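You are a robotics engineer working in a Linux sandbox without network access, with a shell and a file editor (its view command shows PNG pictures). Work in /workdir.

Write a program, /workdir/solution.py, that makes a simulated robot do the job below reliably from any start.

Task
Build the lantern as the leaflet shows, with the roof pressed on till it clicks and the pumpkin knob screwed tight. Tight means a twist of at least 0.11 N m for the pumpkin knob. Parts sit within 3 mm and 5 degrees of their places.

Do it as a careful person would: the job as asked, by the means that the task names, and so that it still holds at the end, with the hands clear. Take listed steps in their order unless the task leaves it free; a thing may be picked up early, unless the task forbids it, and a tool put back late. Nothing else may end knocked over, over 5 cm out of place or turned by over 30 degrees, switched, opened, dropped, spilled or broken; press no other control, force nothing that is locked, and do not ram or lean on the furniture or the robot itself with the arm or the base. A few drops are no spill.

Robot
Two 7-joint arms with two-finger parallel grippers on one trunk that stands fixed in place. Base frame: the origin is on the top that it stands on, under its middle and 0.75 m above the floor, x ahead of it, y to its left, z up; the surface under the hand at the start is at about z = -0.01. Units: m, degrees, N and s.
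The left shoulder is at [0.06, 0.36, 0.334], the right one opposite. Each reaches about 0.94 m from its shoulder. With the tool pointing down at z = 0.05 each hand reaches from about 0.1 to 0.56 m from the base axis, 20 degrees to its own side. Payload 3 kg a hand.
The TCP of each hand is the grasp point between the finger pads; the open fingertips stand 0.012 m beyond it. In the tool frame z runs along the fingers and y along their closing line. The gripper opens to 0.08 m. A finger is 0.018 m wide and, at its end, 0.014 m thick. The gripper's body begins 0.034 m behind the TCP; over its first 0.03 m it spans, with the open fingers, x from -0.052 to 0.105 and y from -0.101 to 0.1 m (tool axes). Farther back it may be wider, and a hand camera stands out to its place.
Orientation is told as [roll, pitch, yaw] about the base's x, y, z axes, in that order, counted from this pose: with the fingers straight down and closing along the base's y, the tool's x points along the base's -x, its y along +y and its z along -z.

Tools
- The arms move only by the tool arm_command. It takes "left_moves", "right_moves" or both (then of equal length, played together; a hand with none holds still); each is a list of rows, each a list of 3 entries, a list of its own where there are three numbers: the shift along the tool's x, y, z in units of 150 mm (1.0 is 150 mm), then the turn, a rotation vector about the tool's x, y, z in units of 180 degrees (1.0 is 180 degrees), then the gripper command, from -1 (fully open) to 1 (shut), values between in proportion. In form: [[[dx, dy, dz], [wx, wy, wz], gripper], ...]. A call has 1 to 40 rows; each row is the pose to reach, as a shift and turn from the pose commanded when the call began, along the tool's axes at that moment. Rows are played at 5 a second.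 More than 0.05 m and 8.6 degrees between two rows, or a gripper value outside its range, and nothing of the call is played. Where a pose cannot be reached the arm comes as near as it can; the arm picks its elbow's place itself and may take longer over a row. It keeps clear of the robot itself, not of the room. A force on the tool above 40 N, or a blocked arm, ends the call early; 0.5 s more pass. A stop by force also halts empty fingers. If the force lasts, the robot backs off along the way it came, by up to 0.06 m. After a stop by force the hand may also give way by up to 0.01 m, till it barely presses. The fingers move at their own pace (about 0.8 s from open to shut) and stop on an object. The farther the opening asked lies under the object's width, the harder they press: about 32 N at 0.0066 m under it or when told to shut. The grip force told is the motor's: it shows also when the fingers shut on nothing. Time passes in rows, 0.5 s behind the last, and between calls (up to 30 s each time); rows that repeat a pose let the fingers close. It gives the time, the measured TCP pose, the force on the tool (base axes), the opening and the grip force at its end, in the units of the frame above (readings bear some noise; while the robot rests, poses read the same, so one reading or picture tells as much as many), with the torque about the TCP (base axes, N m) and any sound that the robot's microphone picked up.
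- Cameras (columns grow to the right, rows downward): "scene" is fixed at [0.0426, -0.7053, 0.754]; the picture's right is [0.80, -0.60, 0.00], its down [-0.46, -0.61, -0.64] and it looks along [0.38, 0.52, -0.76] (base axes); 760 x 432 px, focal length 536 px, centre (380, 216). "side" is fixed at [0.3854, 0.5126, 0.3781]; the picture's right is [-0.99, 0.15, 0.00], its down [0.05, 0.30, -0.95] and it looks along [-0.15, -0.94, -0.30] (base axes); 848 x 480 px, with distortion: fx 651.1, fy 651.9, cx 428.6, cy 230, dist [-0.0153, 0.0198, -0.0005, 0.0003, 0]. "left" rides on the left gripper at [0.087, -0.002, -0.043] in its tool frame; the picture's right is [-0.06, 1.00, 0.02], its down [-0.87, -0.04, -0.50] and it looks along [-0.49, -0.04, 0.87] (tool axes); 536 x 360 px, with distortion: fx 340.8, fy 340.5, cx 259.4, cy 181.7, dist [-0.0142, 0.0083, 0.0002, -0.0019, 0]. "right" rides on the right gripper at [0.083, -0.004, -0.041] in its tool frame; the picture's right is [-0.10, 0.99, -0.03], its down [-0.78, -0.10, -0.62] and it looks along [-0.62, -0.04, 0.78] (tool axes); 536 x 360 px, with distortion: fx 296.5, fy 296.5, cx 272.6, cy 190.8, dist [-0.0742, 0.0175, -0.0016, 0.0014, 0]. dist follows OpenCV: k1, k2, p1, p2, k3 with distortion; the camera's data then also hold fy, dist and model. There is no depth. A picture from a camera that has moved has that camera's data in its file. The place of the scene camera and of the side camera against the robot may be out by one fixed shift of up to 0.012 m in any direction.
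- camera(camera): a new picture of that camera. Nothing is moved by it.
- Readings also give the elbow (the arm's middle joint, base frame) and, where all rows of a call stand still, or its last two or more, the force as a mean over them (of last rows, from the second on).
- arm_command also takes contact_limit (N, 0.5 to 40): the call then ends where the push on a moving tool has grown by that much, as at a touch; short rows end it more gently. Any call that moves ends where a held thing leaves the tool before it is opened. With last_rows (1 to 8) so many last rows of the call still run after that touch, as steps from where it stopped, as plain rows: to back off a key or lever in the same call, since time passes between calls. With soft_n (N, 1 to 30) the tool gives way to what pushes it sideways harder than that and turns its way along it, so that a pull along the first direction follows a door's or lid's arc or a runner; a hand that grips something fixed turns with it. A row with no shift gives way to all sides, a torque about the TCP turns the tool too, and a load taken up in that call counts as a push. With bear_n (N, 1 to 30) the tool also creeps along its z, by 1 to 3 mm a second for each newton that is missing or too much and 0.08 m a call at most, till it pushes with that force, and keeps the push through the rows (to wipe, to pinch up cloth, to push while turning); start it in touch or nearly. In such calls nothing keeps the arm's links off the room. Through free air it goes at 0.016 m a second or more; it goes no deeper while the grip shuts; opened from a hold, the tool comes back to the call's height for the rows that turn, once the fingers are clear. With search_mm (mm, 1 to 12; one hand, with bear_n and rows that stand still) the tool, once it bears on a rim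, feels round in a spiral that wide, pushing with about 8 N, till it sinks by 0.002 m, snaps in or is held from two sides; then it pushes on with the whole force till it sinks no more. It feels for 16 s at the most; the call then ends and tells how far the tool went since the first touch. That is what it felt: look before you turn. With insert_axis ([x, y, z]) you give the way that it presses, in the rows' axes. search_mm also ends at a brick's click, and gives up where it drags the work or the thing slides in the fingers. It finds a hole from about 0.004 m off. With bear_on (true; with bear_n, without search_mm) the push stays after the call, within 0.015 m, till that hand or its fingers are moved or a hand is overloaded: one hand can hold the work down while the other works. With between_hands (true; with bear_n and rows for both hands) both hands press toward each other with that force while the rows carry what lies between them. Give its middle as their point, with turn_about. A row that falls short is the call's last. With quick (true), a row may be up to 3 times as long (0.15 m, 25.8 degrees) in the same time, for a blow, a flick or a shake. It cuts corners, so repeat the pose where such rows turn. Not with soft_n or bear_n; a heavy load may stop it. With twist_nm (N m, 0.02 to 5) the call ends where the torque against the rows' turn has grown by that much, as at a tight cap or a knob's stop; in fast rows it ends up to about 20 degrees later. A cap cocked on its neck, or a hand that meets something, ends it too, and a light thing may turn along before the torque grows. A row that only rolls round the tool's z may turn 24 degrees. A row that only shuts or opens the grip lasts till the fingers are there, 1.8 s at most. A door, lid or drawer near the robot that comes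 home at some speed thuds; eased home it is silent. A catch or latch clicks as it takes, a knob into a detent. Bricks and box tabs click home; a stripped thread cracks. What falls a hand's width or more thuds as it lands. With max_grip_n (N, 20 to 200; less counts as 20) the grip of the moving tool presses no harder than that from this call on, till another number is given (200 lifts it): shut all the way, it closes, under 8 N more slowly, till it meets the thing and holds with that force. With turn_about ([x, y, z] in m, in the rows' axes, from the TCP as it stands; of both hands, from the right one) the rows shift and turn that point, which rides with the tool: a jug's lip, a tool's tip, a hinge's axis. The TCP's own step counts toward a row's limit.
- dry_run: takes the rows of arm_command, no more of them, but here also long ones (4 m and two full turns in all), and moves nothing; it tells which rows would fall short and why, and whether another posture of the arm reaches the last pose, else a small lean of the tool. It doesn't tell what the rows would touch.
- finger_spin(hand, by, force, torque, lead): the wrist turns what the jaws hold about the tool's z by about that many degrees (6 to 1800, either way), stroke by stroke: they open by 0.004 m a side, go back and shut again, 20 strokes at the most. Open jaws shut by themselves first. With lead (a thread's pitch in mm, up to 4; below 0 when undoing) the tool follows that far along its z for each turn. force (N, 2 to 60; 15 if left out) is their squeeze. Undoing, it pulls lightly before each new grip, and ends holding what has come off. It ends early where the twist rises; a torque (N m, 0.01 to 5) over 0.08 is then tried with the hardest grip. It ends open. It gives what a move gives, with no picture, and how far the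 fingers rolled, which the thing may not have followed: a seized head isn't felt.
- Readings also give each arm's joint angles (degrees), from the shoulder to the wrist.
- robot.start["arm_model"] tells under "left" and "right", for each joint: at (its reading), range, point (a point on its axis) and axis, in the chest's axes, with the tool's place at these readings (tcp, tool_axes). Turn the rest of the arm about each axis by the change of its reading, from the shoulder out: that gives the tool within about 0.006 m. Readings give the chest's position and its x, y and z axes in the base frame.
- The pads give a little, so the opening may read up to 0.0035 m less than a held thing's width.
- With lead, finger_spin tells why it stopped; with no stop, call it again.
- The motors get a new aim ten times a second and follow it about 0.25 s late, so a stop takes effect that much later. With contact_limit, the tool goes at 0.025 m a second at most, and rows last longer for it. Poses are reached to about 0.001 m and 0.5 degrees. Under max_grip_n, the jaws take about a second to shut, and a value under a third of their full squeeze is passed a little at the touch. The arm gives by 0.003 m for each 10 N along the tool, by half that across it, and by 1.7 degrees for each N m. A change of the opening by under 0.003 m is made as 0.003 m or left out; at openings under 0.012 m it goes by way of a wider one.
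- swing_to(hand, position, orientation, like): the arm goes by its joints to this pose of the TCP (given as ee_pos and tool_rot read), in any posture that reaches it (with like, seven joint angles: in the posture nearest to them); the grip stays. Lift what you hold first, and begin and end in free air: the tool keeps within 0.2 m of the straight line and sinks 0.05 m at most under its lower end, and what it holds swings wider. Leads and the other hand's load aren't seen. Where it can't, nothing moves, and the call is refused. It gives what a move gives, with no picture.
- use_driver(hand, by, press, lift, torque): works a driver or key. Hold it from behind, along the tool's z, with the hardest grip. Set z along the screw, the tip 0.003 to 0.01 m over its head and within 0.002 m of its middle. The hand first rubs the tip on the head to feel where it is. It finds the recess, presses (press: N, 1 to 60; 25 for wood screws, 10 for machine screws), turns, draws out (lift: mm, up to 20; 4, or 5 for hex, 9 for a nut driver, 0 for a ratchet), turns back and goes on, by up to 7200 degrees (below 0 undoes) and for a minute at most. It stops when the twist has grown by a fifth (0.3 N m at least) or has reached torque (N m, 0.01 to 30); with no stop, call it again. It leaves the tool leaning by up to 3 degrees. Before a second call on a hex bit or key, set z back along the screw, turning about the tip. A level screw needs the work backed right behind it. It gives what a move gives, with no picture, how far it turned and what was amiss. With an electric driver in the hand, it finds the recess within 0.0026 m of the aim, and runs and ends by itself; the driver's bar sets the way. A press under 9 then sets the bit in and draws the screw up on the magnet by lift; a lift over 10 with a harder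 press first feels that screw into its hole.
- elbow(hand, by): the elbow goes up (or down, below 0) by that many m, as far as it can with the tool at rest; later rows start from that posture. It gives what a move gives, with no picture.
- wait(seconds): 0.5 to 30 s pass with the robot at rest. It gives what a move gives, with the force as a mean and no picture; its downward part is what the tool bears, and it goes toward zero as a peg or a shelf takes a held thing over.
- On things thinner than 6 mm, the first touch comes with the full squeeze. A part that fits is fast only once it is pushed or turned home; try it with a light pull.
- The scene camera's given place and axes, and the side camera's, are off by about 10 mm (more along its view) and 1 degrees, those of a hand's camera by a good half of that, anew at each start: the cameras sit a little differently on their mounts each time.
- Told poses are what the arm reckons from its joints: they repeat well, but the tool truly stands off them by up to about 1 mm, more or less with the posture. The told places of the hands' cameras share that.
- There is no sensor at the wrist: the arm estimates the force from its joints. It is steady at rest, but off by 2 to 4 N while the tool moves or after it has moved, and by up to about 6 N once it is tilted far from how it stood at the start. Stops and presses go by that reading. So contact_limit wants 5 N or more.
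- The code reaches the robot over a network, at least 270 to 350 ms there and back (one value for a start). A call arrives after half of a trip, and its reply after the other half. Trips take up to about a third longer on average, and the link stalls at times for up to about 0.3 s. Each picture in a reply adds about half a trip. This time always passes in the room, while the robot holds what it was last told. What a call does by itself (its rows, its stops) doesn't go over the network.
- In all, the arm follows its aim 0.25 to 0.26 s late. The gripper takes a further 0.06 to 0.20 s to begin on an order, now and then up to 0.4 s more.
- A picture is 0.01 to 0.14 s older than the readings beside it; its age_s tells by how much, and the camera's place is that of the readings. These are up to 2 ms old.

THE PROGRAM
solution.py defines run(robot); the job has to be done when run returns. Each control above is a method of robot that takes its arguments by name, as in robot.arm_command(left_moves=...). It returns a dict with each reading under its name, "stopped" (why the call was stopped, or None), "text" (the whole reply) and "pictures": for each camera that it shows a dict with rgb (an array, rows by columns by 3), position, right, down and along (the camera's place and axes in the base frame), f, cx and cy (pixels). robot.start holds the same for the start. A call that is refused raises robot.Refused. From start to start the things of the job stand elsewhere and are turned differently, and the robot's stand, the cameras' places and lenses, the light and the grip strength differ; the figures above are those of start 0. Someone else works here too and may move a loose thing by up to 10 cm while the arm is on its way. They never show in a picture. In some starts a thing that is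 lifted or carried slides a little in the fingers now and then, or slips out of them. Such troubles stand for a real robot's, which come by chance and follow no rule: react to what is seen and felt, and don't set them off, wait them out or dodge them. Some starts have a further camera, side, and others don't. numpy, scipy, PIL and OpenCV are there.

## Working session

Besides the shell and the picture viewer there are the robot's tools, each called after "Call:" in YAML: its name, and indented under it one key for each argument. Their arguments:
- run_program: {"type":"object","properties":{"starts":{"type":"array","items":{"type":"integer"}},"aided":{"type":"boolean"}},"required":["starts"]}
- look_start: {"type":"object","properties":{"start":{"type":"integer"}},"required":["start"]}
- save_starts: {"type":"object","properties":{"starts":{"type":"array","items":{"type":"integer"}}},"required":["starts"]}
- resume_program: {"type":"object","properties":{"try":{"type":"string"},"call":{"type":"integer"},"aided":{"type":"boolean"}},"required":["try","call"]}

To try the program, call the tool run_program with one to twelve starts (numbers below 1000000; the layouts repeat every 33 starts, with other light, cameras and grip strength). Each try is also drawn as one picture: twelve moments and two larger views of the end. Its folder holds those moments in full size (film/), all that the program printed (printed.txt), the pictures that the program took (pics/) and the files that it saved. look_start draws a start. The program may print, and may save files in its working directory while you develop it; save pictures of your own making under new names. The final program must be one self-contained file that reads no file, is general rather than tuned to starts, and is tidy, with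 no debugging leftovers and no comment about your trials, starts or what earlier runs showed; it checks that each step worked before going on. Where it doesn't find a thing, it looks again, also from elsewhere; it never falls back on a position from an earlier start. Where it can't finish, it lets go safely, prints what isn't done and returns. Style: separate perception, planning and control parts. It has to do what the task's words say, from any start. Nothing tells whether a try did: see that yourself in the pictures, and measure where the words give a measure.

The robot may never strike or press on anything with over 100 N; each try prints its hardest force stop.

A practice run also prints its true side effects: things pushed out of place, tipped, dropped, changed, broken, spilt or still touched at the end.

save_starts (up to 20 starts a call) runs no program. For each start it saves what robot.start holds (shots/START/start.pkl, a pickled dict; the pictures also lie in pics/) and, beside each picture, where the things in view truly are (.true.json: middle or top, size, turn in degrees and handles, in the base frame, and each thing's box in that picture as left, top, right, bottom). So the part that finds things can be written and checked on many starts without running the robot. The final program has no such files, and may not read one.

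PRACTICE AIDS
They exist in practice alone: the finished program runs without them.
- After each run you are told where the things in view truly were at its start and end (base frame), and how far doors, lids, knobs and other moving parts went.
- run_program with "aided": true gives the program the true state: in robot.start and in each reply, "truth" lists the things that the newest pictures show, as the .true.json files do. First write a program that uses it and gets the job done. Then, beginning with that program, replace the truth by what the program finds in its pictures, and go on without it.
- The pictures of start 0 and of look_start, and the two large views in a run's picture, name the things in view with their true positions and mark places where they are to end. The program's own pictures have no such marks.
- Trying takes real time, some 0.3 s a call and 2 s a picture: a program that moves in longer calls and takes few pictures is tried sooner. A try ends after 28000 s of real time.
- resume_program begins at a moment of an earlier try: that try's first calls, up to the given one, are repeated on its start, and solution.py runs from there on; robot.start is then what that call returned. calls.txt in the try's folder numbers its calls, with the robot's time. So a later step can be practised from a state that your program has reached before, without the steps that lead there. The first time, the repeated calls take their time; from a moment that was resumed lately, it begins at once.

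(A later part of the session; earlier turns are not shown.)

```bash
cd /workdir && ls && wc -l src/* && cat src/00_head.py src/10_shapes.py src/12_parts.py
```

```text
__pycache__
exp
lay.py
lib.py
mk
mont.py
old
pics
pr
runs
shots
solution.py
src
start0
t1.py
t2.py
t3.py
t4.py
t5.py
v
  108 src/00_head.py
   94 src/10_shapes.py
   42 src/12_parts.py
   98 src/14_kinematics.py
   90 src/15_robot.py
  111 src/20_view.py
  130 src/22_belief.py
   96 src/24_search.py
   87 src/26_relief.py
   43 src/28_scene.py
  137 src/30_space.py
  129 src/32_planner.py
   82 src/40_rig.py
 1247 total
"""Builds the toy lantern: candle, four panes, roof and pumpkin knob.

The file has four parts: geometry, perception, planning and control.
Lengths are in metres and angles in radians, except where the robot is spoken to.
"""
import itertools
from collections import namedtuple

import cv2
import numpy as np
from scipy import ndimage
from scipy.optimize import linear_sum_assignment
from scipy.spatial import ConvexHull, cKDTree
from scipy.spatial.transform import Rotation

# ======================================================================================
# GEOMETRY
# ======================================================================================

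MM = 0.001
DEG = np.pi / 180
HANDS = ("left", "right")
UP = np.array([0.0, 0.0, 1.0])
TOOL_DOWN = np.diag([-1.0, 1.0, -1.0])
TABLE = np.array([(-0.1, -1.0), (0.7, 0.5)])  # the corners of the area that is searched
FENCE = np.array([(-0.4, -1.0), (0.62, 0.9)])  # the arms stay in here, clear of the walls
TALLEST = 0.28  # no thing on the table is higher


def other(hand):
    return HANDS[1 - HANDS.index(hand)]


def wrap(angle, period=2 * np.pi):
    return (angle + period / 2) % period - period / 2


def unit(v):
    return v / np.maximum(np.linalg.norm(v, axis=-1, keepdims=True), 1e-12)


def ramp(x, zero, one):
    return np.clip((x - zero) / (one - zero), 0, 1)


def turn(axis, angle):
    """Rotation matrices about coordinate axis 0, 1 or 2; the angle may be an array."""
    c, s = np.cos(angle), np.sin(angle)
    i, j = (axis + 1) % 3, (axis + 2) % 3
    rot = np.zeros(np.shape(angle) + (3, 3))
    rot[..., axis, axis] = 1
    rot[..., i, i], rot[..., j, j], rot[..., i, j], rot[..., j, i] = c, c, -s, s
    return rot


def rot_exp(vector):
    return Rotation.from_rotvec(vector).as_matrix()


def rot_log(rot):
    return Rotation.from_matrix(rot).as_rotvec()


def pose(position=(0, 0, 0), rot=np.eye(3)):
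    """4 x 4 poses from positions and rotations."""
    position, rot = np.asarray(position, float), np.asarray(rot, float)
    out = np.zeros(np.broadcast_shapes(position.shape[:-1], rot.shape[:-2]) + (4, 4))
    out[..., :3, :3], out[..., :3, 3], out[..., 3, 3] = rot, position, 1
    return out


def inverse(p):
    rot = np.swapaxes(p[..., :3, :3], -1, -2)
    return pose(-(rot @ p[..., :3, 3:])[..., 0], rot)


def apply(p, points):
    return np.asarray(points) @ p[:3, :3].T + p[:3, 3]


def shifted(p, shift):
    """The pose moved along the base's axes."""
    return pose(p[..., :3, 3] + shift, p[..., :3, :3])


def nudge(step):
    """The pose for a step of three shifts and a rotation vector."""
    return pose(step[:3], rot_exp(step[3:]))


def upright(x, y, z, yaw=0.0):
    return pose((x, y, z), turn(2, yaw))


def yaw_of(p):
    return np.arctan2(p[1, 0], p[0, 0])


def lean_of(p):
    return np.arccos(np.clip(p[2, 2], -1, 1))


def gap(a, b):
    """Distance and angle between two poses."""
    return (np.linalg.norm(a[:3, 3] - b[:3, 3]),
            np.linalg.norm(rot_log(a[:3, :3].T @ b[:3, :3])))


class Solid:
    """A convex piece of a part, with its colour."""

    def __init__(self, colour, corners):
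        self.colour, self.corners = colour, np.asarray(corners, float)
        self.breadth = np.median(np.ptp(self.corners, axis=0))
        hull = ConvexHull(self.corners)
        self.planes = np.unique(hull.equations.round(7), axis=0)
        face, k = np.nonzero(hull.neighbors > np.arange(len(hull.simplices))[:, None])
        sides = np.stack([hull.equations[face], hull.equations[hull.neighbors[face, k]]], 1)
        ends = np.stack([hull.simplices[face, (k + 1) % 3], hull.simplices[face, (k + 2) % 3]], 1)
        bent = (sides[:, 0, :3] * sides[:, 1, :3]).sum(1) < 1 - 1e-7
        self.sides, self.edges = sides[bent], self.corners[ends[bent]]

    def outline(self, eye, spacing):
        """Points of the outline as seen from the eye, and the outward direction at each."""
        facing = self.sides @ np.append(eye, 1) > 0
        rim = facing[:, 0] != facing[:, 1]
        start, along = self.edges[rim, 0], self.edges[rim, 1] - self.edges[rim, 0]
        normal = np.cross(along, unit(start - eye))
        length = np.linalg.norm(normal, axis=1)
        normal = unit(normal) * np.sign((normal * self.sides[rim, :, :3].sum(1)).sum(1))[:, None]
        marks = np.arange(spacing / 2, length.sum(), spacing)
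        edge = np.searchsorted(np.cumsum(length), marks).clip(0, len(length) - 1)
        share = 1 - (np.cumsum(length)[edge] - marks) / length[edge]
        return start[edge] + share[:, None] * along[edge], normal[edge]

    def skin(self, spacing=0.004):
        """Points all over the surface."""
        axes = [np.linspace(low, high, int((high - low) / spacing) + 2)
                for low, high in zip(self.corners.min(0), self.corners.max(0))]
        points = np.stack(np.meshgrid(*axes), -1).reshape(-1, 3)
        height = (points @ self.planes[:, :3].T + self.planes[:, 3]).max(1)
        return np.vstack([self.corners, points[(height < 0.2 * spacing) & (height > -0.8 * spacing)]])

    def entry(self, eye, points):
        """Where the rays to the points enter the solid, as a share of the way (inf: nowhere)."""
        height = self.planes @ np.append(eye, 1)
        rate = (points - eye) @ self.planes[:, :3].T + 1e-15
        share = -height / rate
        first = np.where(rate < 0, share, 0).max(1)
        last = np.where(rate > 0, share, np.inf).min(1)
        return np.where(first < last, first, np.inf)


class Shape:
    """A part as a set of solids. Its origin is the middle of its foot, with z up."""

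    def __init__(self, *solids):
        self.solids = solids
        corners = np.vstack([s.corners for s in solids])
        self.low, self.high = corners.min(0), corners.max(0)
        self.middle = (self.low + self.high) / 2
        self.skin = np.vstack([s.skin() for s in solids])
        self.radius = np.linalg.norm(corners - self.middle, axis=1).max()

    def first_hit(self, eye, points):
        """For each ray: the share of the way at which it meets the shape, and the colour there."""
        shares = np.array([s.entry(eye, points) for s in self.solids])
        return shares.min(0), np.array([s.colour for s in self.solids])[shares.argmin(0)]

    def hides(self, eye, points):
        near = np.linalg.norm(np.cross(unit(points - eye), self.middle - eye), axis=1) < self.radius
        near[near] = self.first_hit(eye, points[near])[0] < 1
        return near

    def outline(self, eye, spacing, rim):
        """The visible colour borders: points, outward directions and the colours inside."""
        solids = [s for s in self.solids if s is self.solids[0] or s.breadth > 3.5 * rim]
        pieces = [s.outline(eye, spacing) for s in solids]
        points, outward = (np.vstack(x) for x in zip(*pieces))
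        colours = np.concatenate([np.full(len(p[0]), s.colour) for p, s in zip(pieces, solids)])
        for beside in (0.05 * rim, rim):
            share, colour = self.first_hit(eye, points + beside * outward)
            shown = np.isinf(share) | ((share > 0.98) & (colour != colours))
            points, outward, colours = points[shown], outward[shown], colours[shown]
        return points, outward, colours


def block(colour, xs, ys, zs, yaw=0.0):
    return Solid(colour, np.array(list(itertools.product(xs, ys, zs))) @ turn(2, yaw).T)


def turned(colour, profile, sides=32):
    """A solid of revolution from (radius, height) pairs."""
    angles = np.arange(sides) * 2 * np.pi / sides
    return Solid(colour, [(r * np.cos(a), r * np.sin(a), z) for r, z in profile for a in angles])


def squared(colour, profile):
    """A solid with a square section from (half width, height) pairs."""
    return Solid(colour, [(x * w, y * w, z) for w, z in profile for x in (-1, 1) for y in (-1, 1)])


BLACK, STEEL, ORANGE, YELLOW, GREEN, PURPLE, CREAM, GOLD, WOOD, VIVID = range(10)
FLOOR, RING_TOP, POST_TOP, SLOT, ROOF_SEAT = 0.014, 0.0205, 0.092, 0.048, 0.085
BOSS_TOP, STUD_TOP = 0.0534, 0.062
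PANE_HALF, PANE_TOP = 0.0445, 0.077
HOLDER_SLOTS = [pose((0, y, 0.007)) for y in (-0.069, -0.023, 0.023, 0.069)]

# In the leaflet's order, which also runs clockwise round the frame as seen from above.
PANES = {"yellow pane": YELLOW, "purple pane": PURPLE, "green pane": GREEN, "orange pane": ORANGE}


def frame_shape():
    solids = [squared(BLACK, [(0.058, 0), (0.058, FLOOR - MM), (0.057, FLOOR)]),
              turned(GOLD, [(0.0235, RING_TOP - 0.3 * MM), (0.0235, RING_TOP)], 48),
              turned(BLACK, [(0.0195, RING_TOP), (0.0195, RING_TOP + 0.01 * MM)], 48)]
    post, height = (0.045, 0.055), (FLOOR, POST_TOP - 0.3 * MM)
    for yaw in np.arange(4) * np.pi / 2:
        solids.append(block(BLACK, post, post, height, yaw))
        for rib in ((0.0415, 0.046), (0.05, 0.055)):
            solids.append(block(BLACK, (0.0415, 0.045), rib, height, yaw))
            solids.append(block(BLACK, rib, (0.0415, 0.045), height, yaw))
    return Shape(*solids)


SHAPES = {
    "frame": frame_shape(),
    "holder": Shape(block(WOOD, (-0.04, 0.04), (-0.088, 0.088), (0, 0.018))),
    "roof": Shape(squared(BLACK, [(0.061, 0), (0.061, 0.0095), (0.02, 0.033)]),
                  turned(BLACK, [(0.0176, 0.033), (0.0176, BOSS_TOP)]),
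                  turned(STEEL, [(0.0025, BOSS_TOP), (0.0025, STUD_TOP)], 16)),
    "candle": Shape(turned(CREAM, [(0.019, 0), (0.019, 0.055)], 48),
                    turned(GOLD, [(0.002, 0.053), (0.0045, 0.06), (0.0007, 0.071)], 12)),
    "knob": Shape(turned(ORANGE, [(0.0157 * np.cos(a), 0.013 + 0.012 * np.sin(a))
                                  for a in np.linspace(-1.2, 1.2, 9)], 24),
                  turned(ORANGE, [(0.0098, 0), (0.0098, 0.006)], 24),
                  turned(GREEN, [(0.0026, 0.022), (0.0021, 0.029)], 12)),
    **{name: Shape(block(colour, (-PANE_HALF, PANE_HALF), (-0.0015, 0.0015), (0, PANE_TOP)))
       for name, colour in PANES.items()},
}
FULL_HOLDER = Shape(Solid(VIVID, SHAPES["holder"].solids[0].corners),
                    *(Solid(VIVID, apply(slot, SHAPES["green pane"].solids[0].corners)) for slot in HOLDER_SLOTS))
```

```bash
cd /workdir && cat src/14_kinematics.py src/15_robot.py src/20_view.py
```

```text
class Kinematics:
    """One arm. Joint vectors follow its Denavit-Hartenberg table, not the readings."""

    UPPER, FORE, CRANK, WRIST, TOOL = 0.316, 0.384, 0.0825, 0.088, 0.207
    CHAIN = ((0, 0, 0), (0, 0, -90), (0, UPPER, 90), (CRANK, 0, 90),
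             (-CRANK, FORE, -90), (0, 0, 90), (WRIST, 0, 90))
    ZERO = np.array([0, 0, 0, 0, 0, 180, 0]) * DEG
    FLANGE = pose((0, 0, TOOL), turn(2, np.pi))

    def __init__(self, hand, start):
        model = start["arm_model"][hand]
        self.shoulder = np.add(start["chest position"], model["point"][0])
        mirror = np.sign(model["axis"][0][2])
        self.signs = np.array([mirror, 1, mirror, -1, mirror, -1, mirror])
        ends = self.from_reading(np.transpose(model["range"]))
        self.low, self.high = ends.min(0), ends.max(0)
        self.links = [pose((a, 0, 0), turn(0, twist * DEG)) @ pose((0, 0, d))
                      for a, d, twist in self.CHAIN]

    def from_reading(self, degrees):
        return np.asarray(degrees) * DEG * self.signs + self.ZERO

    def to_reading(self, q):
        return (q - self.ZERO) * self.signs / DEG

    def frames(self, q):
        """Poses of the seven links and the tool, shaped (..., 8, 4, 4)."""
        frame, out = pose(self.shoulder), []
        for i, link in enumerate(self.links):
            frame = frame @ link @ pose(rot=turn(2, q[..., i]))
            out.append(frame)
        return np.stack(out + [frame @ self.FLANGE], axis=-3)

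    def tool(self, q):
        return self.frames(q)[..., 7, :, :]

    def margin(self, q):
        """The angle left to the nearest joint limit."""
        return np.minimum(q - self.low, self.high - q).min(-1)

    def solve(self, tools, step=4 * DEG):
        """All postures for the tool poses, sampled over the last joint: (pose index, joints)."""
        a, d3, d5 = self.CRANK, self.UPPER, self.FORE
        rolls = np.arange(self.low[6] + step / 2, self.high[6], step)
        index = np.repeat(np.arange(len(tools)), len(rolls))
        q7 = np.tile(rolls, len(tools))
        last = (tools @ inverse(self.FLANGE))[index]
        rot6 = last[:, :3, :3] @ turn(2, -q7) @ turn(0, -np.pi / 2)
        to_shoulder = self.shoulder - last[:, :3, 3] + self.WRIST * rot6[:, :, 0]
        v = np.einsum("nij,ni->nj", rot6, to_shoulder)
        k_cos, k_sin = d3 * d5 - a * a, -a * (d3 + d5)
        bend = ((v ** 2).sum(1) - 2 * a * a - d3 * d3 - d5 * d5) / (2 * np.hypot(k_cos, k_sin))
        q4 = np.arctan2(k_sin, k_cos) - np.arccos(np.clip(bend, -1, 1))
        u, w = a - a * np.cos(q4) - d3 * np.sin(q4), a * np.sin(q4) - d5 - d3 * np.cos(q4)
        ok = (abs(bend) < 1) & (abs(v[:, 2]) < u) & (q4 > self.low[3])
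        index, q7, q4, rot6, v, u, w = (x[ok] for x in (index, q7, q4, rot6, v, u, w))
        found = []
        twist = np.arcsin(v[:, 2] / u)
        for q5 in (twist, wrap(np.pi - twist)):
            q6 = np.arctan2(w, u * np.cos(q5)) - np.arctan2(v[:, 1], v[:, 0])
            rot3 = (rot6 @ turn(2, -q6) @ turn(0, -np.pi / 2) @ turn(2, -q5) @ turn(0, np.pi / 2)
                    @ turn(2, -q4) @ turn(0, -np.pi / 2))
            for s in (1, -1):
                found.append(np.stack([np.arctan2(s * rot3[:, 1, 2], s * rot3[:, 0, 2]),
                                       s * np.arccos(np.clip(rot3[:, 2, 2], -1, 1)),
                                       np.arctan2(s * rot3[:, 2, 1], -s * rot3[:, 2, 0]),
                                       q4, q5, q6 % (2 * np.pi), q7], axis=1))
        q, index = np.concatenate(found), np.tile(index, 4)
        ok = self.margin(q) > 0
        return index[ok], q[ok]

    def follow(self, q, tools, ease=0):
        """The postures nearest to q that reach the tool poses, and whether they do.

        For the first ease rounds the upper arm and the forearm untwist on the way.
        """
        for remaining in range(4 + ease, -1, -1):
            frames = self.frames(q)
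            now = frames[:, 7]
            spin = 0.5 * np.cross(now[:, :3, :3], tools[:, :3, :3], axis=1).sum(2)
            error = np.hstack([tools[:, :3, 3] - now[:, :3, 3], spin])
            if not remaining:
                return q, np.linalg.norm(error, axis=1) < MM
            axes = frames[:, :7, :3, 2]
            jac = np.concatenate([np.cross(axes, now[:, None, :3, 3] - frames[:, :7, :3, 3]), axes], 2)
            wish = np.clip(-q, -0.3, 0.3) * (0, 0, 1, 0, 1, 0, 0) * (remaining > 4)
            error -= (wish[:, None] @ jac)[:, 0]
            gram = np.swapaxes(jac, 1, 2) @ jac + 1e-5 * np.eye(6)
            q = q + np.clip(wish + (jac @ np.linalg.solve(gram, error[..., None]))[..., 0], -0.4, 0.4)

    def untwisted(self, q, tools):
        """Other postures for the same tool poses, with the elbow as upright as it goes."""
        wrists = self.frames(q)[:, 4, :3, 3] - self.shoulder
        seeds = q * (0, 0, 0, 1, 0, 1, 1)
        seeds[:, 0] = np.arctan2(wrists[:, 1], wrists[:, 0])
        return self.follow(seeds, tools, ease=6)[0]


def beads(start, end, radius, count):
    """A row of balls (x, y, z, radius)."""
    return np.column_stack([np.linspace(start, end, count), np.full(count, radius)])


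def carried(poses, balls):
    """The balls as they lie under each of the poses."""
    centres = balls[:, :3] @ np.swapaxes(poses[..., :3, :3], -1, -2) + poses[..., None, :3, 3]
    return np.concatenate([centres, np.broadcast_to(balls[:, 3:], centres.shape[:-1] + (1,))], -1)


def between(first, second):
    """The least gap between two sets of balls."""
    a, b = first[..., :3], np.swapaxes(second[..., :3], -1, -2)
    squares = (a * a).sum(-1)[..., None] + (b * b).sum(-2)[..., None, :] - 2 * a @ b
    return (np.sqrt(squares.clip(0)) - first[..., 3:] - second[..., None, :, 3]).min((-1, -2))


def ball_depth(balls, eye, directions):
    """How far the rays run from the eye before they meet a ball (inf: never)."""
    centres = balls[:, :3] - eye
    along = directions @ centres.T
    inside = balls[:, 3] ** 2 - (centres ** 2).sum(1) + along ** 2
    entry = along - np.sqrt(inside.clip(0))
    return np.where((inside > 0) & (entry > 0.01), entry, np.inf).min(-1)


def tool_pose(reading, hand):
    rot = Rotation.from_euler("xyz", reading[hand + "_tool_rot"], degrees=True).as_matrix()
    return pose(reading[hand + "_ee_pos"], rot @ TOOL_DOWN)


def camera_pose(picture):
    axes = np.stack([picture["right"], picture["down"], picture["along"]], axis=1)
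    return pose(picture["position"], Rotation.from_matrix(axes).as_matrix())


MAST = np.vstack([beads((0, 0, 0.015), (0, 0, 0.075), 0.06, 3),
                  beads((0.04, 0, 0.11), (-0.08, 0, 0.11), 0.042, 4),
                  beads((0, 0, 0.12), (-0.25, 0, 0.9), 0.04, 18),
                  beads((-0.24, -0.04, 0.97), (-0.24, 0.04, 0.97), 0.1, 2)])


class Arm(Kinematics):
    """An arm with its body as balls."""

    LINKS = [np.vstack(rows) for rows in (
        [beads((0, -0.075, 0), (0, -0.02, 0), 0.06, 2)],
        [beads((0, 0, 0.02), (0, 0, 0.075), 0.06, 2), beads((0, -0.07, 0.03), (0, -0.18, 0), 0.062, 3)],
        [beads((0, 0, -0.1), (0.04, 0.03, -0.04), 0.06, 2), beads((0.082, 0.02, 0), (0.082, 0.06, 0), 0.056, 2)],
        [beads((0, 0, 0.02), (0, 0, 0.06), 0.056, 2), beads((-0.05, 0.04, 0.025), (-0.082, 0.1, 0), 0.06, 2)],
        [beads((0, 0, -0.22), (0, 0.035, -0.18), 0.056, 2), beads((0, 0.075, -0.14), (0, 0.09, -0.05), 0.04, 3),
         beads((0, 0.04, 0), (0, 0.08, 0), 0.053, 2)],
        [beads((0, 0, 0.008), (0.045, 0, 0), 0.053, 2), beads((0.088, 0.035, 0), (0.088, -0.015, 0), 0.05, 2)])]
    FOOT = np.vstack([beads((0, 0, -0.22), (0, 0, -0.04), 0.062, 6), beads((0, 0, -0.3), (0, 0, -0.26), 0.072, 2),
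                      beads((-0.09, 0, -0.3), (-0.04, 0, -0.3), 0.082, 2)])
    HAND = np.vstack([beads((-0.008, -0.09, -0.046), (-0.008, 0.09, -0.046), 0.013, 13),
                      beads((0.008, -0.09, -0.046), (0.008, 0.09, -0.046), 0.013, 13),
                      beads((0, -0.078, -0.078), (0, 0.078, -0.078), 0.031, 7),
                      beads((0, 0, -0.105), (0, 0, -0.14), 0.047, 2),
                      beads((0, 0.045, -0.127), (0, 0.068, -0.125), 0.027, 2),
                      beads((-0.038, 0, -0.054), (-0.038, 0, -0.074), 0.021, 2)])
    ROUGH_HAND = np.vstack([beads((0, -0.06, -0.07), (0, 0.06, -0.07), 0.052, 3),
                            beads((0, -0.03, -0.01), (0, 0.03, -0.01), 0.028, 2),
                            beads((0.05, 0, -0.07), (0.095, 0, -0.055), 0.028, 2),
                            beads((0, 0, -0.13), (0, 0.04, -0.125), 0.05, 2)])

    def __init__(self, hand, start):
        super().__init__(hand, start)
        self.outward = np.sign(self.shoulder[1])
        self.bracket = inverse(tool_pose(start, hand)) @ camera_pose(start["pictures"][hand])
        camera = apply(self.bracket, (0, 0, -0.015))
        self.hand = np.vstack([self.HAND, beads((0.04, 0, -0.08), camera, 0.012, 4), beads(camera, camera, 0.022, 1)])
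        self.foot = carried(pose(self.shoulder), self.FOOT)
        self.plate = block(BLACK, (-0.16, 0.095), (-0.095, 0.095), (-MM, 0)).skin(0.008) + self.shoulder * (1, 1, 0)

    def gripper(self, opening):
        """The balls of the hand and its fingers, in the tool's frame."""
        tip, root = opening / 2 + 0.007, opening / 2 + 0.013
        return np.vstack([self.hand] + [rows for side in (-1, 1) for rows in (
            beads((0, side * tip, 0.003), (0, side * tip, -0.007), 0.0095, 2),
            beads((0, side * root, -0.018), (0, side * root, -0.03), 0.014, 2))])

    def balls(self, q, hand=ROUGH_HAND):
        """The balls of the moving links from the shoulder out, then those given for the hand."""
        frames = self.frames(q)
        return np.concatenate([carried(frames[..., i, :, :], balls) for i, balls in enumerate(self.LINKS)]
                              + [carried(frames[..., 7, :, :], hand)], axis=-2)


# ======================================================================================
# PERCEPTION
# ======================================================================================

# colour: (hue, hue tolerance, least saturation, most saturation)
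HUES = {ORANGE: (19, 13, 0.62, 2), YELLOW: (47, 13, 0.55, 2), GREEN: (100, 32, 0.38, 2),
        PURPLE: (275, 32, 0.33, 2), CREAM: (50, 30, 0.095, 0.33), GOLD: (42, 22, 0.45, 2),
        WOOD: (27, 15, 0.33, 0.85), VIVID: (0, 360, 0.33, 2)}
GAMMA = 2.2


def likeness(colour, rgb):
    """How much each value, balanced on the table top, looks like the colour: from 0 to 1."""
    hsv = cv2.cvtColor(np.asarray(rgb, np.float32).reshape(1, -1, 3), cv2.COLOR_RGB2HSV)
    hue, saturation, value = np.moveaxis(hsv.reshape(rgb.shape), -1, 0)
    if colour == BLACK:
        return ramp(value, 0.9, 0.45) * ramp(saturation * value, 0.2, 0.1)
    if colour == STEEL:
        return ramp(value, 0.35, 0.9) * ramp(saturation, 0.35, 0.2)
    middle, tolerance, least, most = HUES[colour]
    return (ramp(abs(wrap(hue - middle, 360)), 1.25 * tolerance, 0.75 * tolerance)
            * ramp(saturation, 0.7 * least, 1.2 * least)
            * ramp(saturation, 1.15 * most, 0.9 * most) * ramp(value, 0.1, 0.22))


def likenesses(colours, rgb):
    """The same with one colour for each row."""
    like = np.zeros(rgb.shape[:-1])
    for colour in np.unique(colours):
        like[colours == colour] = likeness(colour, rgb[colours == colour])
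    return like


def sample(image, pixels, how=cv2.INTER_LINEAR):
    """The image's values at an array of (column, row) pairs."""
    flat = np.asarray(pixels, np.float32).reshape(-1, 2)
    grid = np.pad(flat, ((0, -len(flat) % 256 or 256), (0, 0))).reshape(-1, 256, 2)
    values = cv2.remap(image, grid, None, how, borderMode=cv2.BORDER_REPLICATE)
    return values.reshape((-1,) + image.shape[2:])[:len(flat)].reshape(pixels.shape[:-1] + image.shape[2:])


class View:
    """A picture of a hand's camera, undistorted and balanced so that the table top is (1, 1, 1)."""

    COARSE = 4

    def __init__(self, picture, hand, stance, tool, robot_balls):
        told = camera_pose(picture)
        self.hand, self.stance, self.bracket = hand, stance, inverse(tool) @ told
        self.lens = np.array([[picture["f"], 0, picture["cx"] - 0.5],
                              [0, picture.get("fy", picture["f"]), picture["cy"] - 0.5], [0, 0, 1]])
        self.height, self.width = picture["rgb"].shape[:2]
        maps = cv2.initUndistortRectifyMap(self.lens, np.asarray(picture.get("dist", np.zeros(5)), float),
                                           None, self.lens, (self.width, self.height), cv2.CV_32FC1)
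        raw = cv2.remap(np.asarray(picture["rgb"], np.uint8), *maps, cv2.INTER_CUBIC,
                        borderMode=cv2.BORDER_REPLICATE)
        pixels = self.grid(self.COARSE)
        self.robot_depth = ball_depth(robot_balls, told[:3, 3], unit(self.rays(told, pixels))).astype(np.float32)
        white = self._table_colour(sample(cv2.blur(raw, (3, 3)), pixels).astype(np.float32),
                                   self.on_level(told, pixels, 0.0))
        self.light = cv2.GaussianBlur((raw / white) ** GAMMA, (0, 0), 0.6)

    def _table_colour(self, colours, spots):
        top = colours.max(-1)
        grey = (np.ptp(colours, axis=-1) < 0.3 * top) & (top > 0.55 * np.percentile(top, 80))
        table = (grey & np.isinf(self.robot_depth)
                 & (abs(spots[..., 0] - 0.22) < 0.2) & (abs(spots[..., 1]) < 0.9))
        chosen = next(m for m in (table, grey, top >= 0) if m.sum() > 300)
        return np.median(colours[chosen], axis=0).clip(10)

    def grid(self, step):
        return np.stack(np.meshgrid(np.arange(0, self.width, step), np.arange(0, self.height, step)), -1)

    def colours(self, pixels):
        return sample(self.light, pixels) ** (1 / GAMMA)

    def project(self, camera, points):
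        """Pixels of the points, and whether they lie in the picture with no robot in the way."""
        local = (points - camera[:3, 3]) @ camera[:3, :3]
        pixels = local[..., :2] / np.maximum(local[..., 2:], 0.01) * np.diag(self.lens)[:2] + self.lens[:2, 2]
        free = sample(self.robot_depth, pixels / self.COARSE, cv2.INTER_NEAREST) > np.linalg.norm(local, axis=-1)
        return pixels, (free & (local[..., 2] > 0.02) & (pixels > 3).all(-1)
                        & (pixels < (self.width - 4, self.height - 4)).all(-1))

    def rays(self, camera, pixels):
        plane = (pixels - self.lens[:2, 2]) / np.diag(self.lens)[:2]
        return plane @ camera[:3, :2].T + camera[:3, 2]

    def on_level(self, camera, pixels, z):
        rays = self.rays(camera, pixels)
        return camera[:3, 3] + rays * (z - camera[2, 3]) / np.minimum(rays[..., 2:], -0.01)

    def borders(self, pixels, normals, colours, reach):
        """Looks along each normal for the border of the colour inside: (offset, confidence)."""
        steps = np.arange(-reach - 3, reach + 3.1, 0.5)
        line = pixels[:, None] + steps[:, None] * normals[:, None]
        across = (normals[:, ::-1] * (1.2, -1.2))[:, None]
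        profile = sample(self.light, np.stack([line - across, line, line + across])).mean(0)
        like = likenesses(colours, profile ** (1 / GAMMA))
        profile[colours == ORANGE] *= (0.3, 1, 1.5)  # on orange, red changes as much with the shading
        slope = np.linalg.norm(profile[:, 6:-4] - profile[:, 4:-6], axis=2)
        before, here, after = slope[:, :-2], slope[:, 1:-1], slope[:, 2:]
        faint = 0.01 + 0.1 * np.linalg.norm(profile[:, 6:-6], axis=2)
        contrast = np.maximum(like[:, 1:-11], like[:, 3:-9]) - np.minimum(like[:, 9:-3], like[:, 11:-1])
        strength = ramp(contrast, 0.05, 0.5) * here / (here + faint) * ((here >= before) & (here > after))
        best = (strength * np.exp(-0.7 * (steps[6:-6] / reach) ** 2)).argmax(1)
        before, here, after, strength = (x[np.arange(len(best)), best] for x in (before, here, after, strength))
        fine = 0.25 * (after - before) / np.maximum(2 * here - before - after, 1e-6)
        return steps[6:-6][best] + fine.clip(-0.5, 0.5), strength
```

```bash
cd /workdir && cat src/22_belief.py src/24_search.py
```

```text
def spread(x, y, z, roll=0.0, pitch=0.0, yaw=0.0):
    """The doubt about a pose in its own axes, from millimetres and degrees."""
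    return np.array([x * MM, y * MM, z * MM, roll * DEG, pitch * DEG, yaw * DEG])


class Belief:
    """Uncertain poses, each given in its parent's frame, with their joint covariance.

    Its nodes are the table, the parts, each hand's camera mount (named as the hand)
    and the stances: where a tool truly stood when a picture was taken.
    """

    def __init__(self, poses=(), parents=(), cov=np.zeros((0, 0))):
        self.poses, self.parents, self.cov = dict(poses), dict(parents), cov.copy()

    def copy(self):
        return Belief(self.poses, self.parents, self.cov)

    def parts(self):
        return [node for node in self.poses if node in SHAPES]

    def rows(self, node):
        return 6 * list(self.poses).index(node) + np.arange(6)

    def put(self, node, parent, local, doubt):
        if node in self.poses:
            self.drop(node)
        self.poses[node], self.parents[node] = local, parent
        self.cov = np.pad(self.cov, (0, 6))
        self.loosen(node, doubt)

    def drop(self, node):
        rows = self.rows(node)
        self.cov = np.delete(np.delete(self.cov, rows, 0), rows, 1)
        del self.poses[node], self.parents[node]

    def loosen(self, node, doubt):
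        rows = self.rows(node)
        self.cov[rows, rows] += doubt ** 2

    def inherit(self, node, source, share):
        """Lets a share of the source's error be part of the node's error too."""
        self.cov[self.rows(node)] += share * self.cov[self.rows(source)]
        self.cov[:, self.rows(node)] += share * self.cov[:, self.rows(source)]

    def chain(self, node):
        return [] if node is None else self.chain(self.parents[node]) + [node]

    def place(self, node):
        parent = self.parents[node]
        return self.poses[node] if parent is None else self.place(parent) @ self.poses[node]

    def camera(self, view):
        return self.poses[view.stance] @ view.bracket @ self.poses[view.hand]


def visible_outline(belief, view, name, spacing=4):
    """A part's colour borders as the view should show them, in the part's frame."""
    shape, place, camera = SHAPES[name], belief.place(name), belief.camera(view)
    eye = apply(inverse(place), camera[:3, 3])
    pixel = np.linalg.norm(eye - shape.middle) / view.lens[0, 0]
    points, outward, colours = shape.outline(eye, spacing * pixel, 1.5 * pixel)
    shown = view.project(camera, apply(place, points))[1]
    for cover in belief.parts():
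        if cover != name and shown.any():
            relative = inverse(belief.place(cover)) @ place
            beside = points[shown] + 1.5 * pixel * outward[shown]
            shown[shown] = ~(SHAPES[cover].hides(apply(relative, eye), apply(relative, points[shown]))
                             | SHAPES[cover].hides(apply(relative, eye), apply(relative, beside)))
    return points[shown], outward[shown], colours[shown]


def in_view(belief, view, name):
    shape = SHAPES[name]
    corners = np.array(list(itertools.product(*zip(shape.low, shape.middle, shape.high))))
    return view.project(belief.camera(view), apply(belief.place(name), corners))[1].mean()


def edge_terms(belief, view, name, outline, reach):
    """Misfit in pixels, confidence, and the misfit's slope along the state, for each border point."""
    place, camera = belief.place(name), belief.camera(view)
    points, outward = apply(place, outline[0]), outline[1] @ place[:3, :3].T
    seen, normal = apply(inverse(camera), points), (outward @ camera[:3, :3])[:, :2]
    misfit, confidence = view.borders(view.project(camera, points)[0], unit(normal), outline[2], reach)
    slopes = np.zeros((len(points), len(belief.cov)))
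    movers = [(node, belief.place(node), 1) for node in belief.chain(name)]
    for node, frame, sign in movers + [(view.stance, belief.poses[view.stance], -1), (view.hand, camera, -1)]:
        along = outward @ frame[:3, :3]
        slopes[:, belief.rows(node)] += sign * np.hstack([along, np.cross(apply(inverse(frame), points), along)])
    return misfit, confidence, slopes * (view.lens[0, 0] / seen[:, 2] / np.linalg.norm(normal, axis=1))[:, None]


def fit(prior, views, names, reaches=(8, 5, 3, 2, 2)):
    """Moves the belief until the parts' outlines lie on the edges in the views.

    Returns the new belief and, for each part, an array with a row for each view:
    the number of border points that were confirmed and the number that were looked for.
    """
    belief, size = prior.copy(), len(prior.cov)
    step = np.zeros(size)
    for count, reach in enumerate(reaches):
        if count in (0, len(reaches) - 2):
            outlines = {(k, name): visible_outline(belief, view, name)
                        for k, view in enumerate(views) for name in names if in_view(belief, view, name)}
        stiffness, pull = np.zeros((size, size)), np.zeros(size)
        tally = {name: np.zeros((len(views), 2)) for name in names}
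        for (k, name), outline in outlines.items():
            if len(outline[0]):
                misfit, confidence, slopes = edge_terms(belief, views[k], name, outline, reach)
                tally[name][k] = ((confidence > 0.15) & (abs(misfit) < 1.2)).sum(), len(misfit)
                weight = confidence / (1 + (4 * misfit / reach) ** 2)
                if belief.parents[name] == "table":
                    weight[outline[0][:, 2] < MM] *= 0.2  # the contact shadow blurs a part's foot
                weight /= 0.5 + weight.sum() / 80  # errors along one outline are not independent
                stiffness += slopes.T @ (slopes * weight[:, None])
                pull += slopes.T @ (weight * misfit)
        belief.cov = np.linalg.solve(np.eye(size) + prior.cov @ stiffness, prior.cov)
        step = belief.cov @ (pull + stiffness @ step)
        belief.poses = {node: local @ nudge(move)
                        for (node, local), move in zip(prior.poses.items(), step.reshape(-1, 6))}
    belief.cov = (belief.cov + belief.cov.T) / 2
    return belief, tally


def support(counts):
    """The share of an outline that was confirmed; a handful of points counts for little."""
    confirmed, sought = np.reshape(counts, (-1, 2)).sum(0)
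    return confirmed / (sought + 5)


# What gives a part away from afar: colours, the height at which they show, and their patch's size.
CUES = {"frame": ((GOLD, 0.02, 0.016), (BLACK, 0.014, 0.035)), "roof": ((BLACK, 0.015, 0.035),),
        "candle": ((CREAM, 0.035, 0.014),), "knob": ((ORANGE, 0.013, 0.011),),
        "holder": tuple((colour, 0.055, 0.06) for colour in PANES.values())}
SYMMETRY = {"frame": 4, "roof": 4, "candle": 24, "knob": 24, "holder": 2, **dict.fromkeys(PANES, 2)}
ON_TABLE = spread(6, 6, 0.3, yaw=6)
IN_HOLDER = spread(1.5, 0.7, 0.7, 5, 0.3, 0.7)
CONFIRMED = 0.55


def table_grid(corners, cell, z):
    xs, ys = (np.arange(low, high, cell) for low, high in np.transpose(corners))
    return np.stack(np.meshgrid(xs, ys, [z], indexing="ij"), -1)[:, :, 0]


def colour_at(belief, views, colour, points):
    """How much the points show the colour, as a mean over the views that see them."""
    total, count = np.zeros((2,) + points.shape[:-1])
    for view in views:
        pixels, shown = view.project(belief.camera(view), points)
        if shown.any():
            total[shown] += likeness(colour, view.colours(pixels[shown]))
            count += shown
    return total / np.maximum(count, min(2, len(views)))


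def likely_spots(belief, views, name, count, cell=0.005):
    """The places on the table that have the most of the part's colours in a patch of its size."""
    grid = table_grid(TABLE, cell, belief.place("table")[2, 3])
    cue = 1.0
    for colour, height, size in CUES[name]:
        like = colour_at(belief, views, colour, grid + height * UP)
        patch, around = (ndimage.gaussian_filter(like, k * size / cell) for k in (1, 1.8))
        cue = cue * (patch - around).clip(0)
    peaks = (cue == ndimage.maximum_filter(cue, 9)) & (cue > 0.1 * cue.max())
    return grid[peaks][np.argsort(-cue[peaks])[:count]]


def nearest_views(belief, views, spot, count):
    """The views that show the place best."""
    ring = spot + turn(2, np.arange(8) * np.pi / 4) @ (0.04, 0, 0.03)
    merit = np.array([view.project(belief.camera(view), ring)[1].mean() ** 2
                      / np.linalg.norm(belief.camera(view)[:3, 3] - spot) for view in views])
    return [views[k] for k in np.argsort(-merit)[:count] if merit[k] > 0]


def best_overlay(belief, views, shape, guesses):
    """The guessed pose, and shift of it, whose outline best divides the shape's colours from others."""
    span = 0.35 * shape.radius + 0.005
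    shifts = table_grid([(-span, -span), (span, span)], span / 6.5, 0.0).reshape(-1, 3)
    scores = np.zeros((len(guesses), len(shifts)))
    for (k, guess), view in itertools.product(enumerate(guesses), views):
        camera = belief.camera(view)
        rim = span / 8
        points, outward, colours = shape.outline(apply(inverse(guess), camera[:3, 3]), shape.radius / 8, rim)
        sides = apply(guess, [points - rim * outward, points + rim * outward])
        pixels, shown = view.project(camera, np.swapaxes(sides, 0, 1)[:, :, None] + shifts)
        like = likenesses(colours, view.colours(pixels))
        scores[k] += ((like[:, 0] - like[:, 1]) * shown.all(1)).mean(0)
    k, shift = np.unravel_index(scores.argmax(), scores.shape)
    return shifted(guesses[k], shifts[shift])


def fill_holder(belief, views, panes):
    """Puts each pane into the holder's slot that shows its colour."""
    upper_half = np.array(list(itertools.product(np.linspace(-0.04, 0.04, 7), (-0.003, 0.003), (0.06, 0.072))))
    spots = np.array([apply(belief.place("holder") @ slot, upper_half) for slot in HOLDER_SLOTS])
    match = np.array([colour_at(belief, views, PANES[pane], spots).mean(1) for pane in panes])
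    for pane, slot in zip(panes, linear_sum_assignment(-match)[1]):
        belief.put(pane, "holder", HOLDER_SLOTS[slot], IN_HOLDER)


def find(prior, views, name):
    """Searches the table for a part. Returns the belief with it, or None."""
    found = []
    for spot in likely_spots(prior, views, name, 10):
        taken = [prior.place(part)[:3, 3] for part in prior.parts() if prior.parents[part] == "table"]
        near = nearest_views(prior, views, spot, 5)
        if not near or any(np.linalg.norm(spot - place) < 0.04 for place in taken):
            continue
        yaws = np.arange(0, 2 * np.pi / SYMMETRY[name], 15 * DEG)
        guess = best_overlay(prior, near[:3], FULL_HOLDER if name == "holder" else SHAPES[name],
                             pose(spot, turn(2, yaws)))
        belief, group = prior.copy(), [name]
        belief.put(name, "table", inverse(belief.place("table")) @ guess, ON_TABLE)
        if name == "holder":
            group += list(PANES)
            fill_holder(belief, near, group[1:])
        belief, tally = fit(belief, near, group, (10, 7, 4, 2, 2))
        if max(in_view(belief, view, name) for view in near) > 0.75:
            found.append((np.mean([support(counts) for counts in tally.values()]), belief))
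            DEBUG(name, spot, guess, belief, tally)
    share, belief = max(found, key=lambda entry: entry[0], default=(0, None))
    return belief if share > CONFIRMED else None
```

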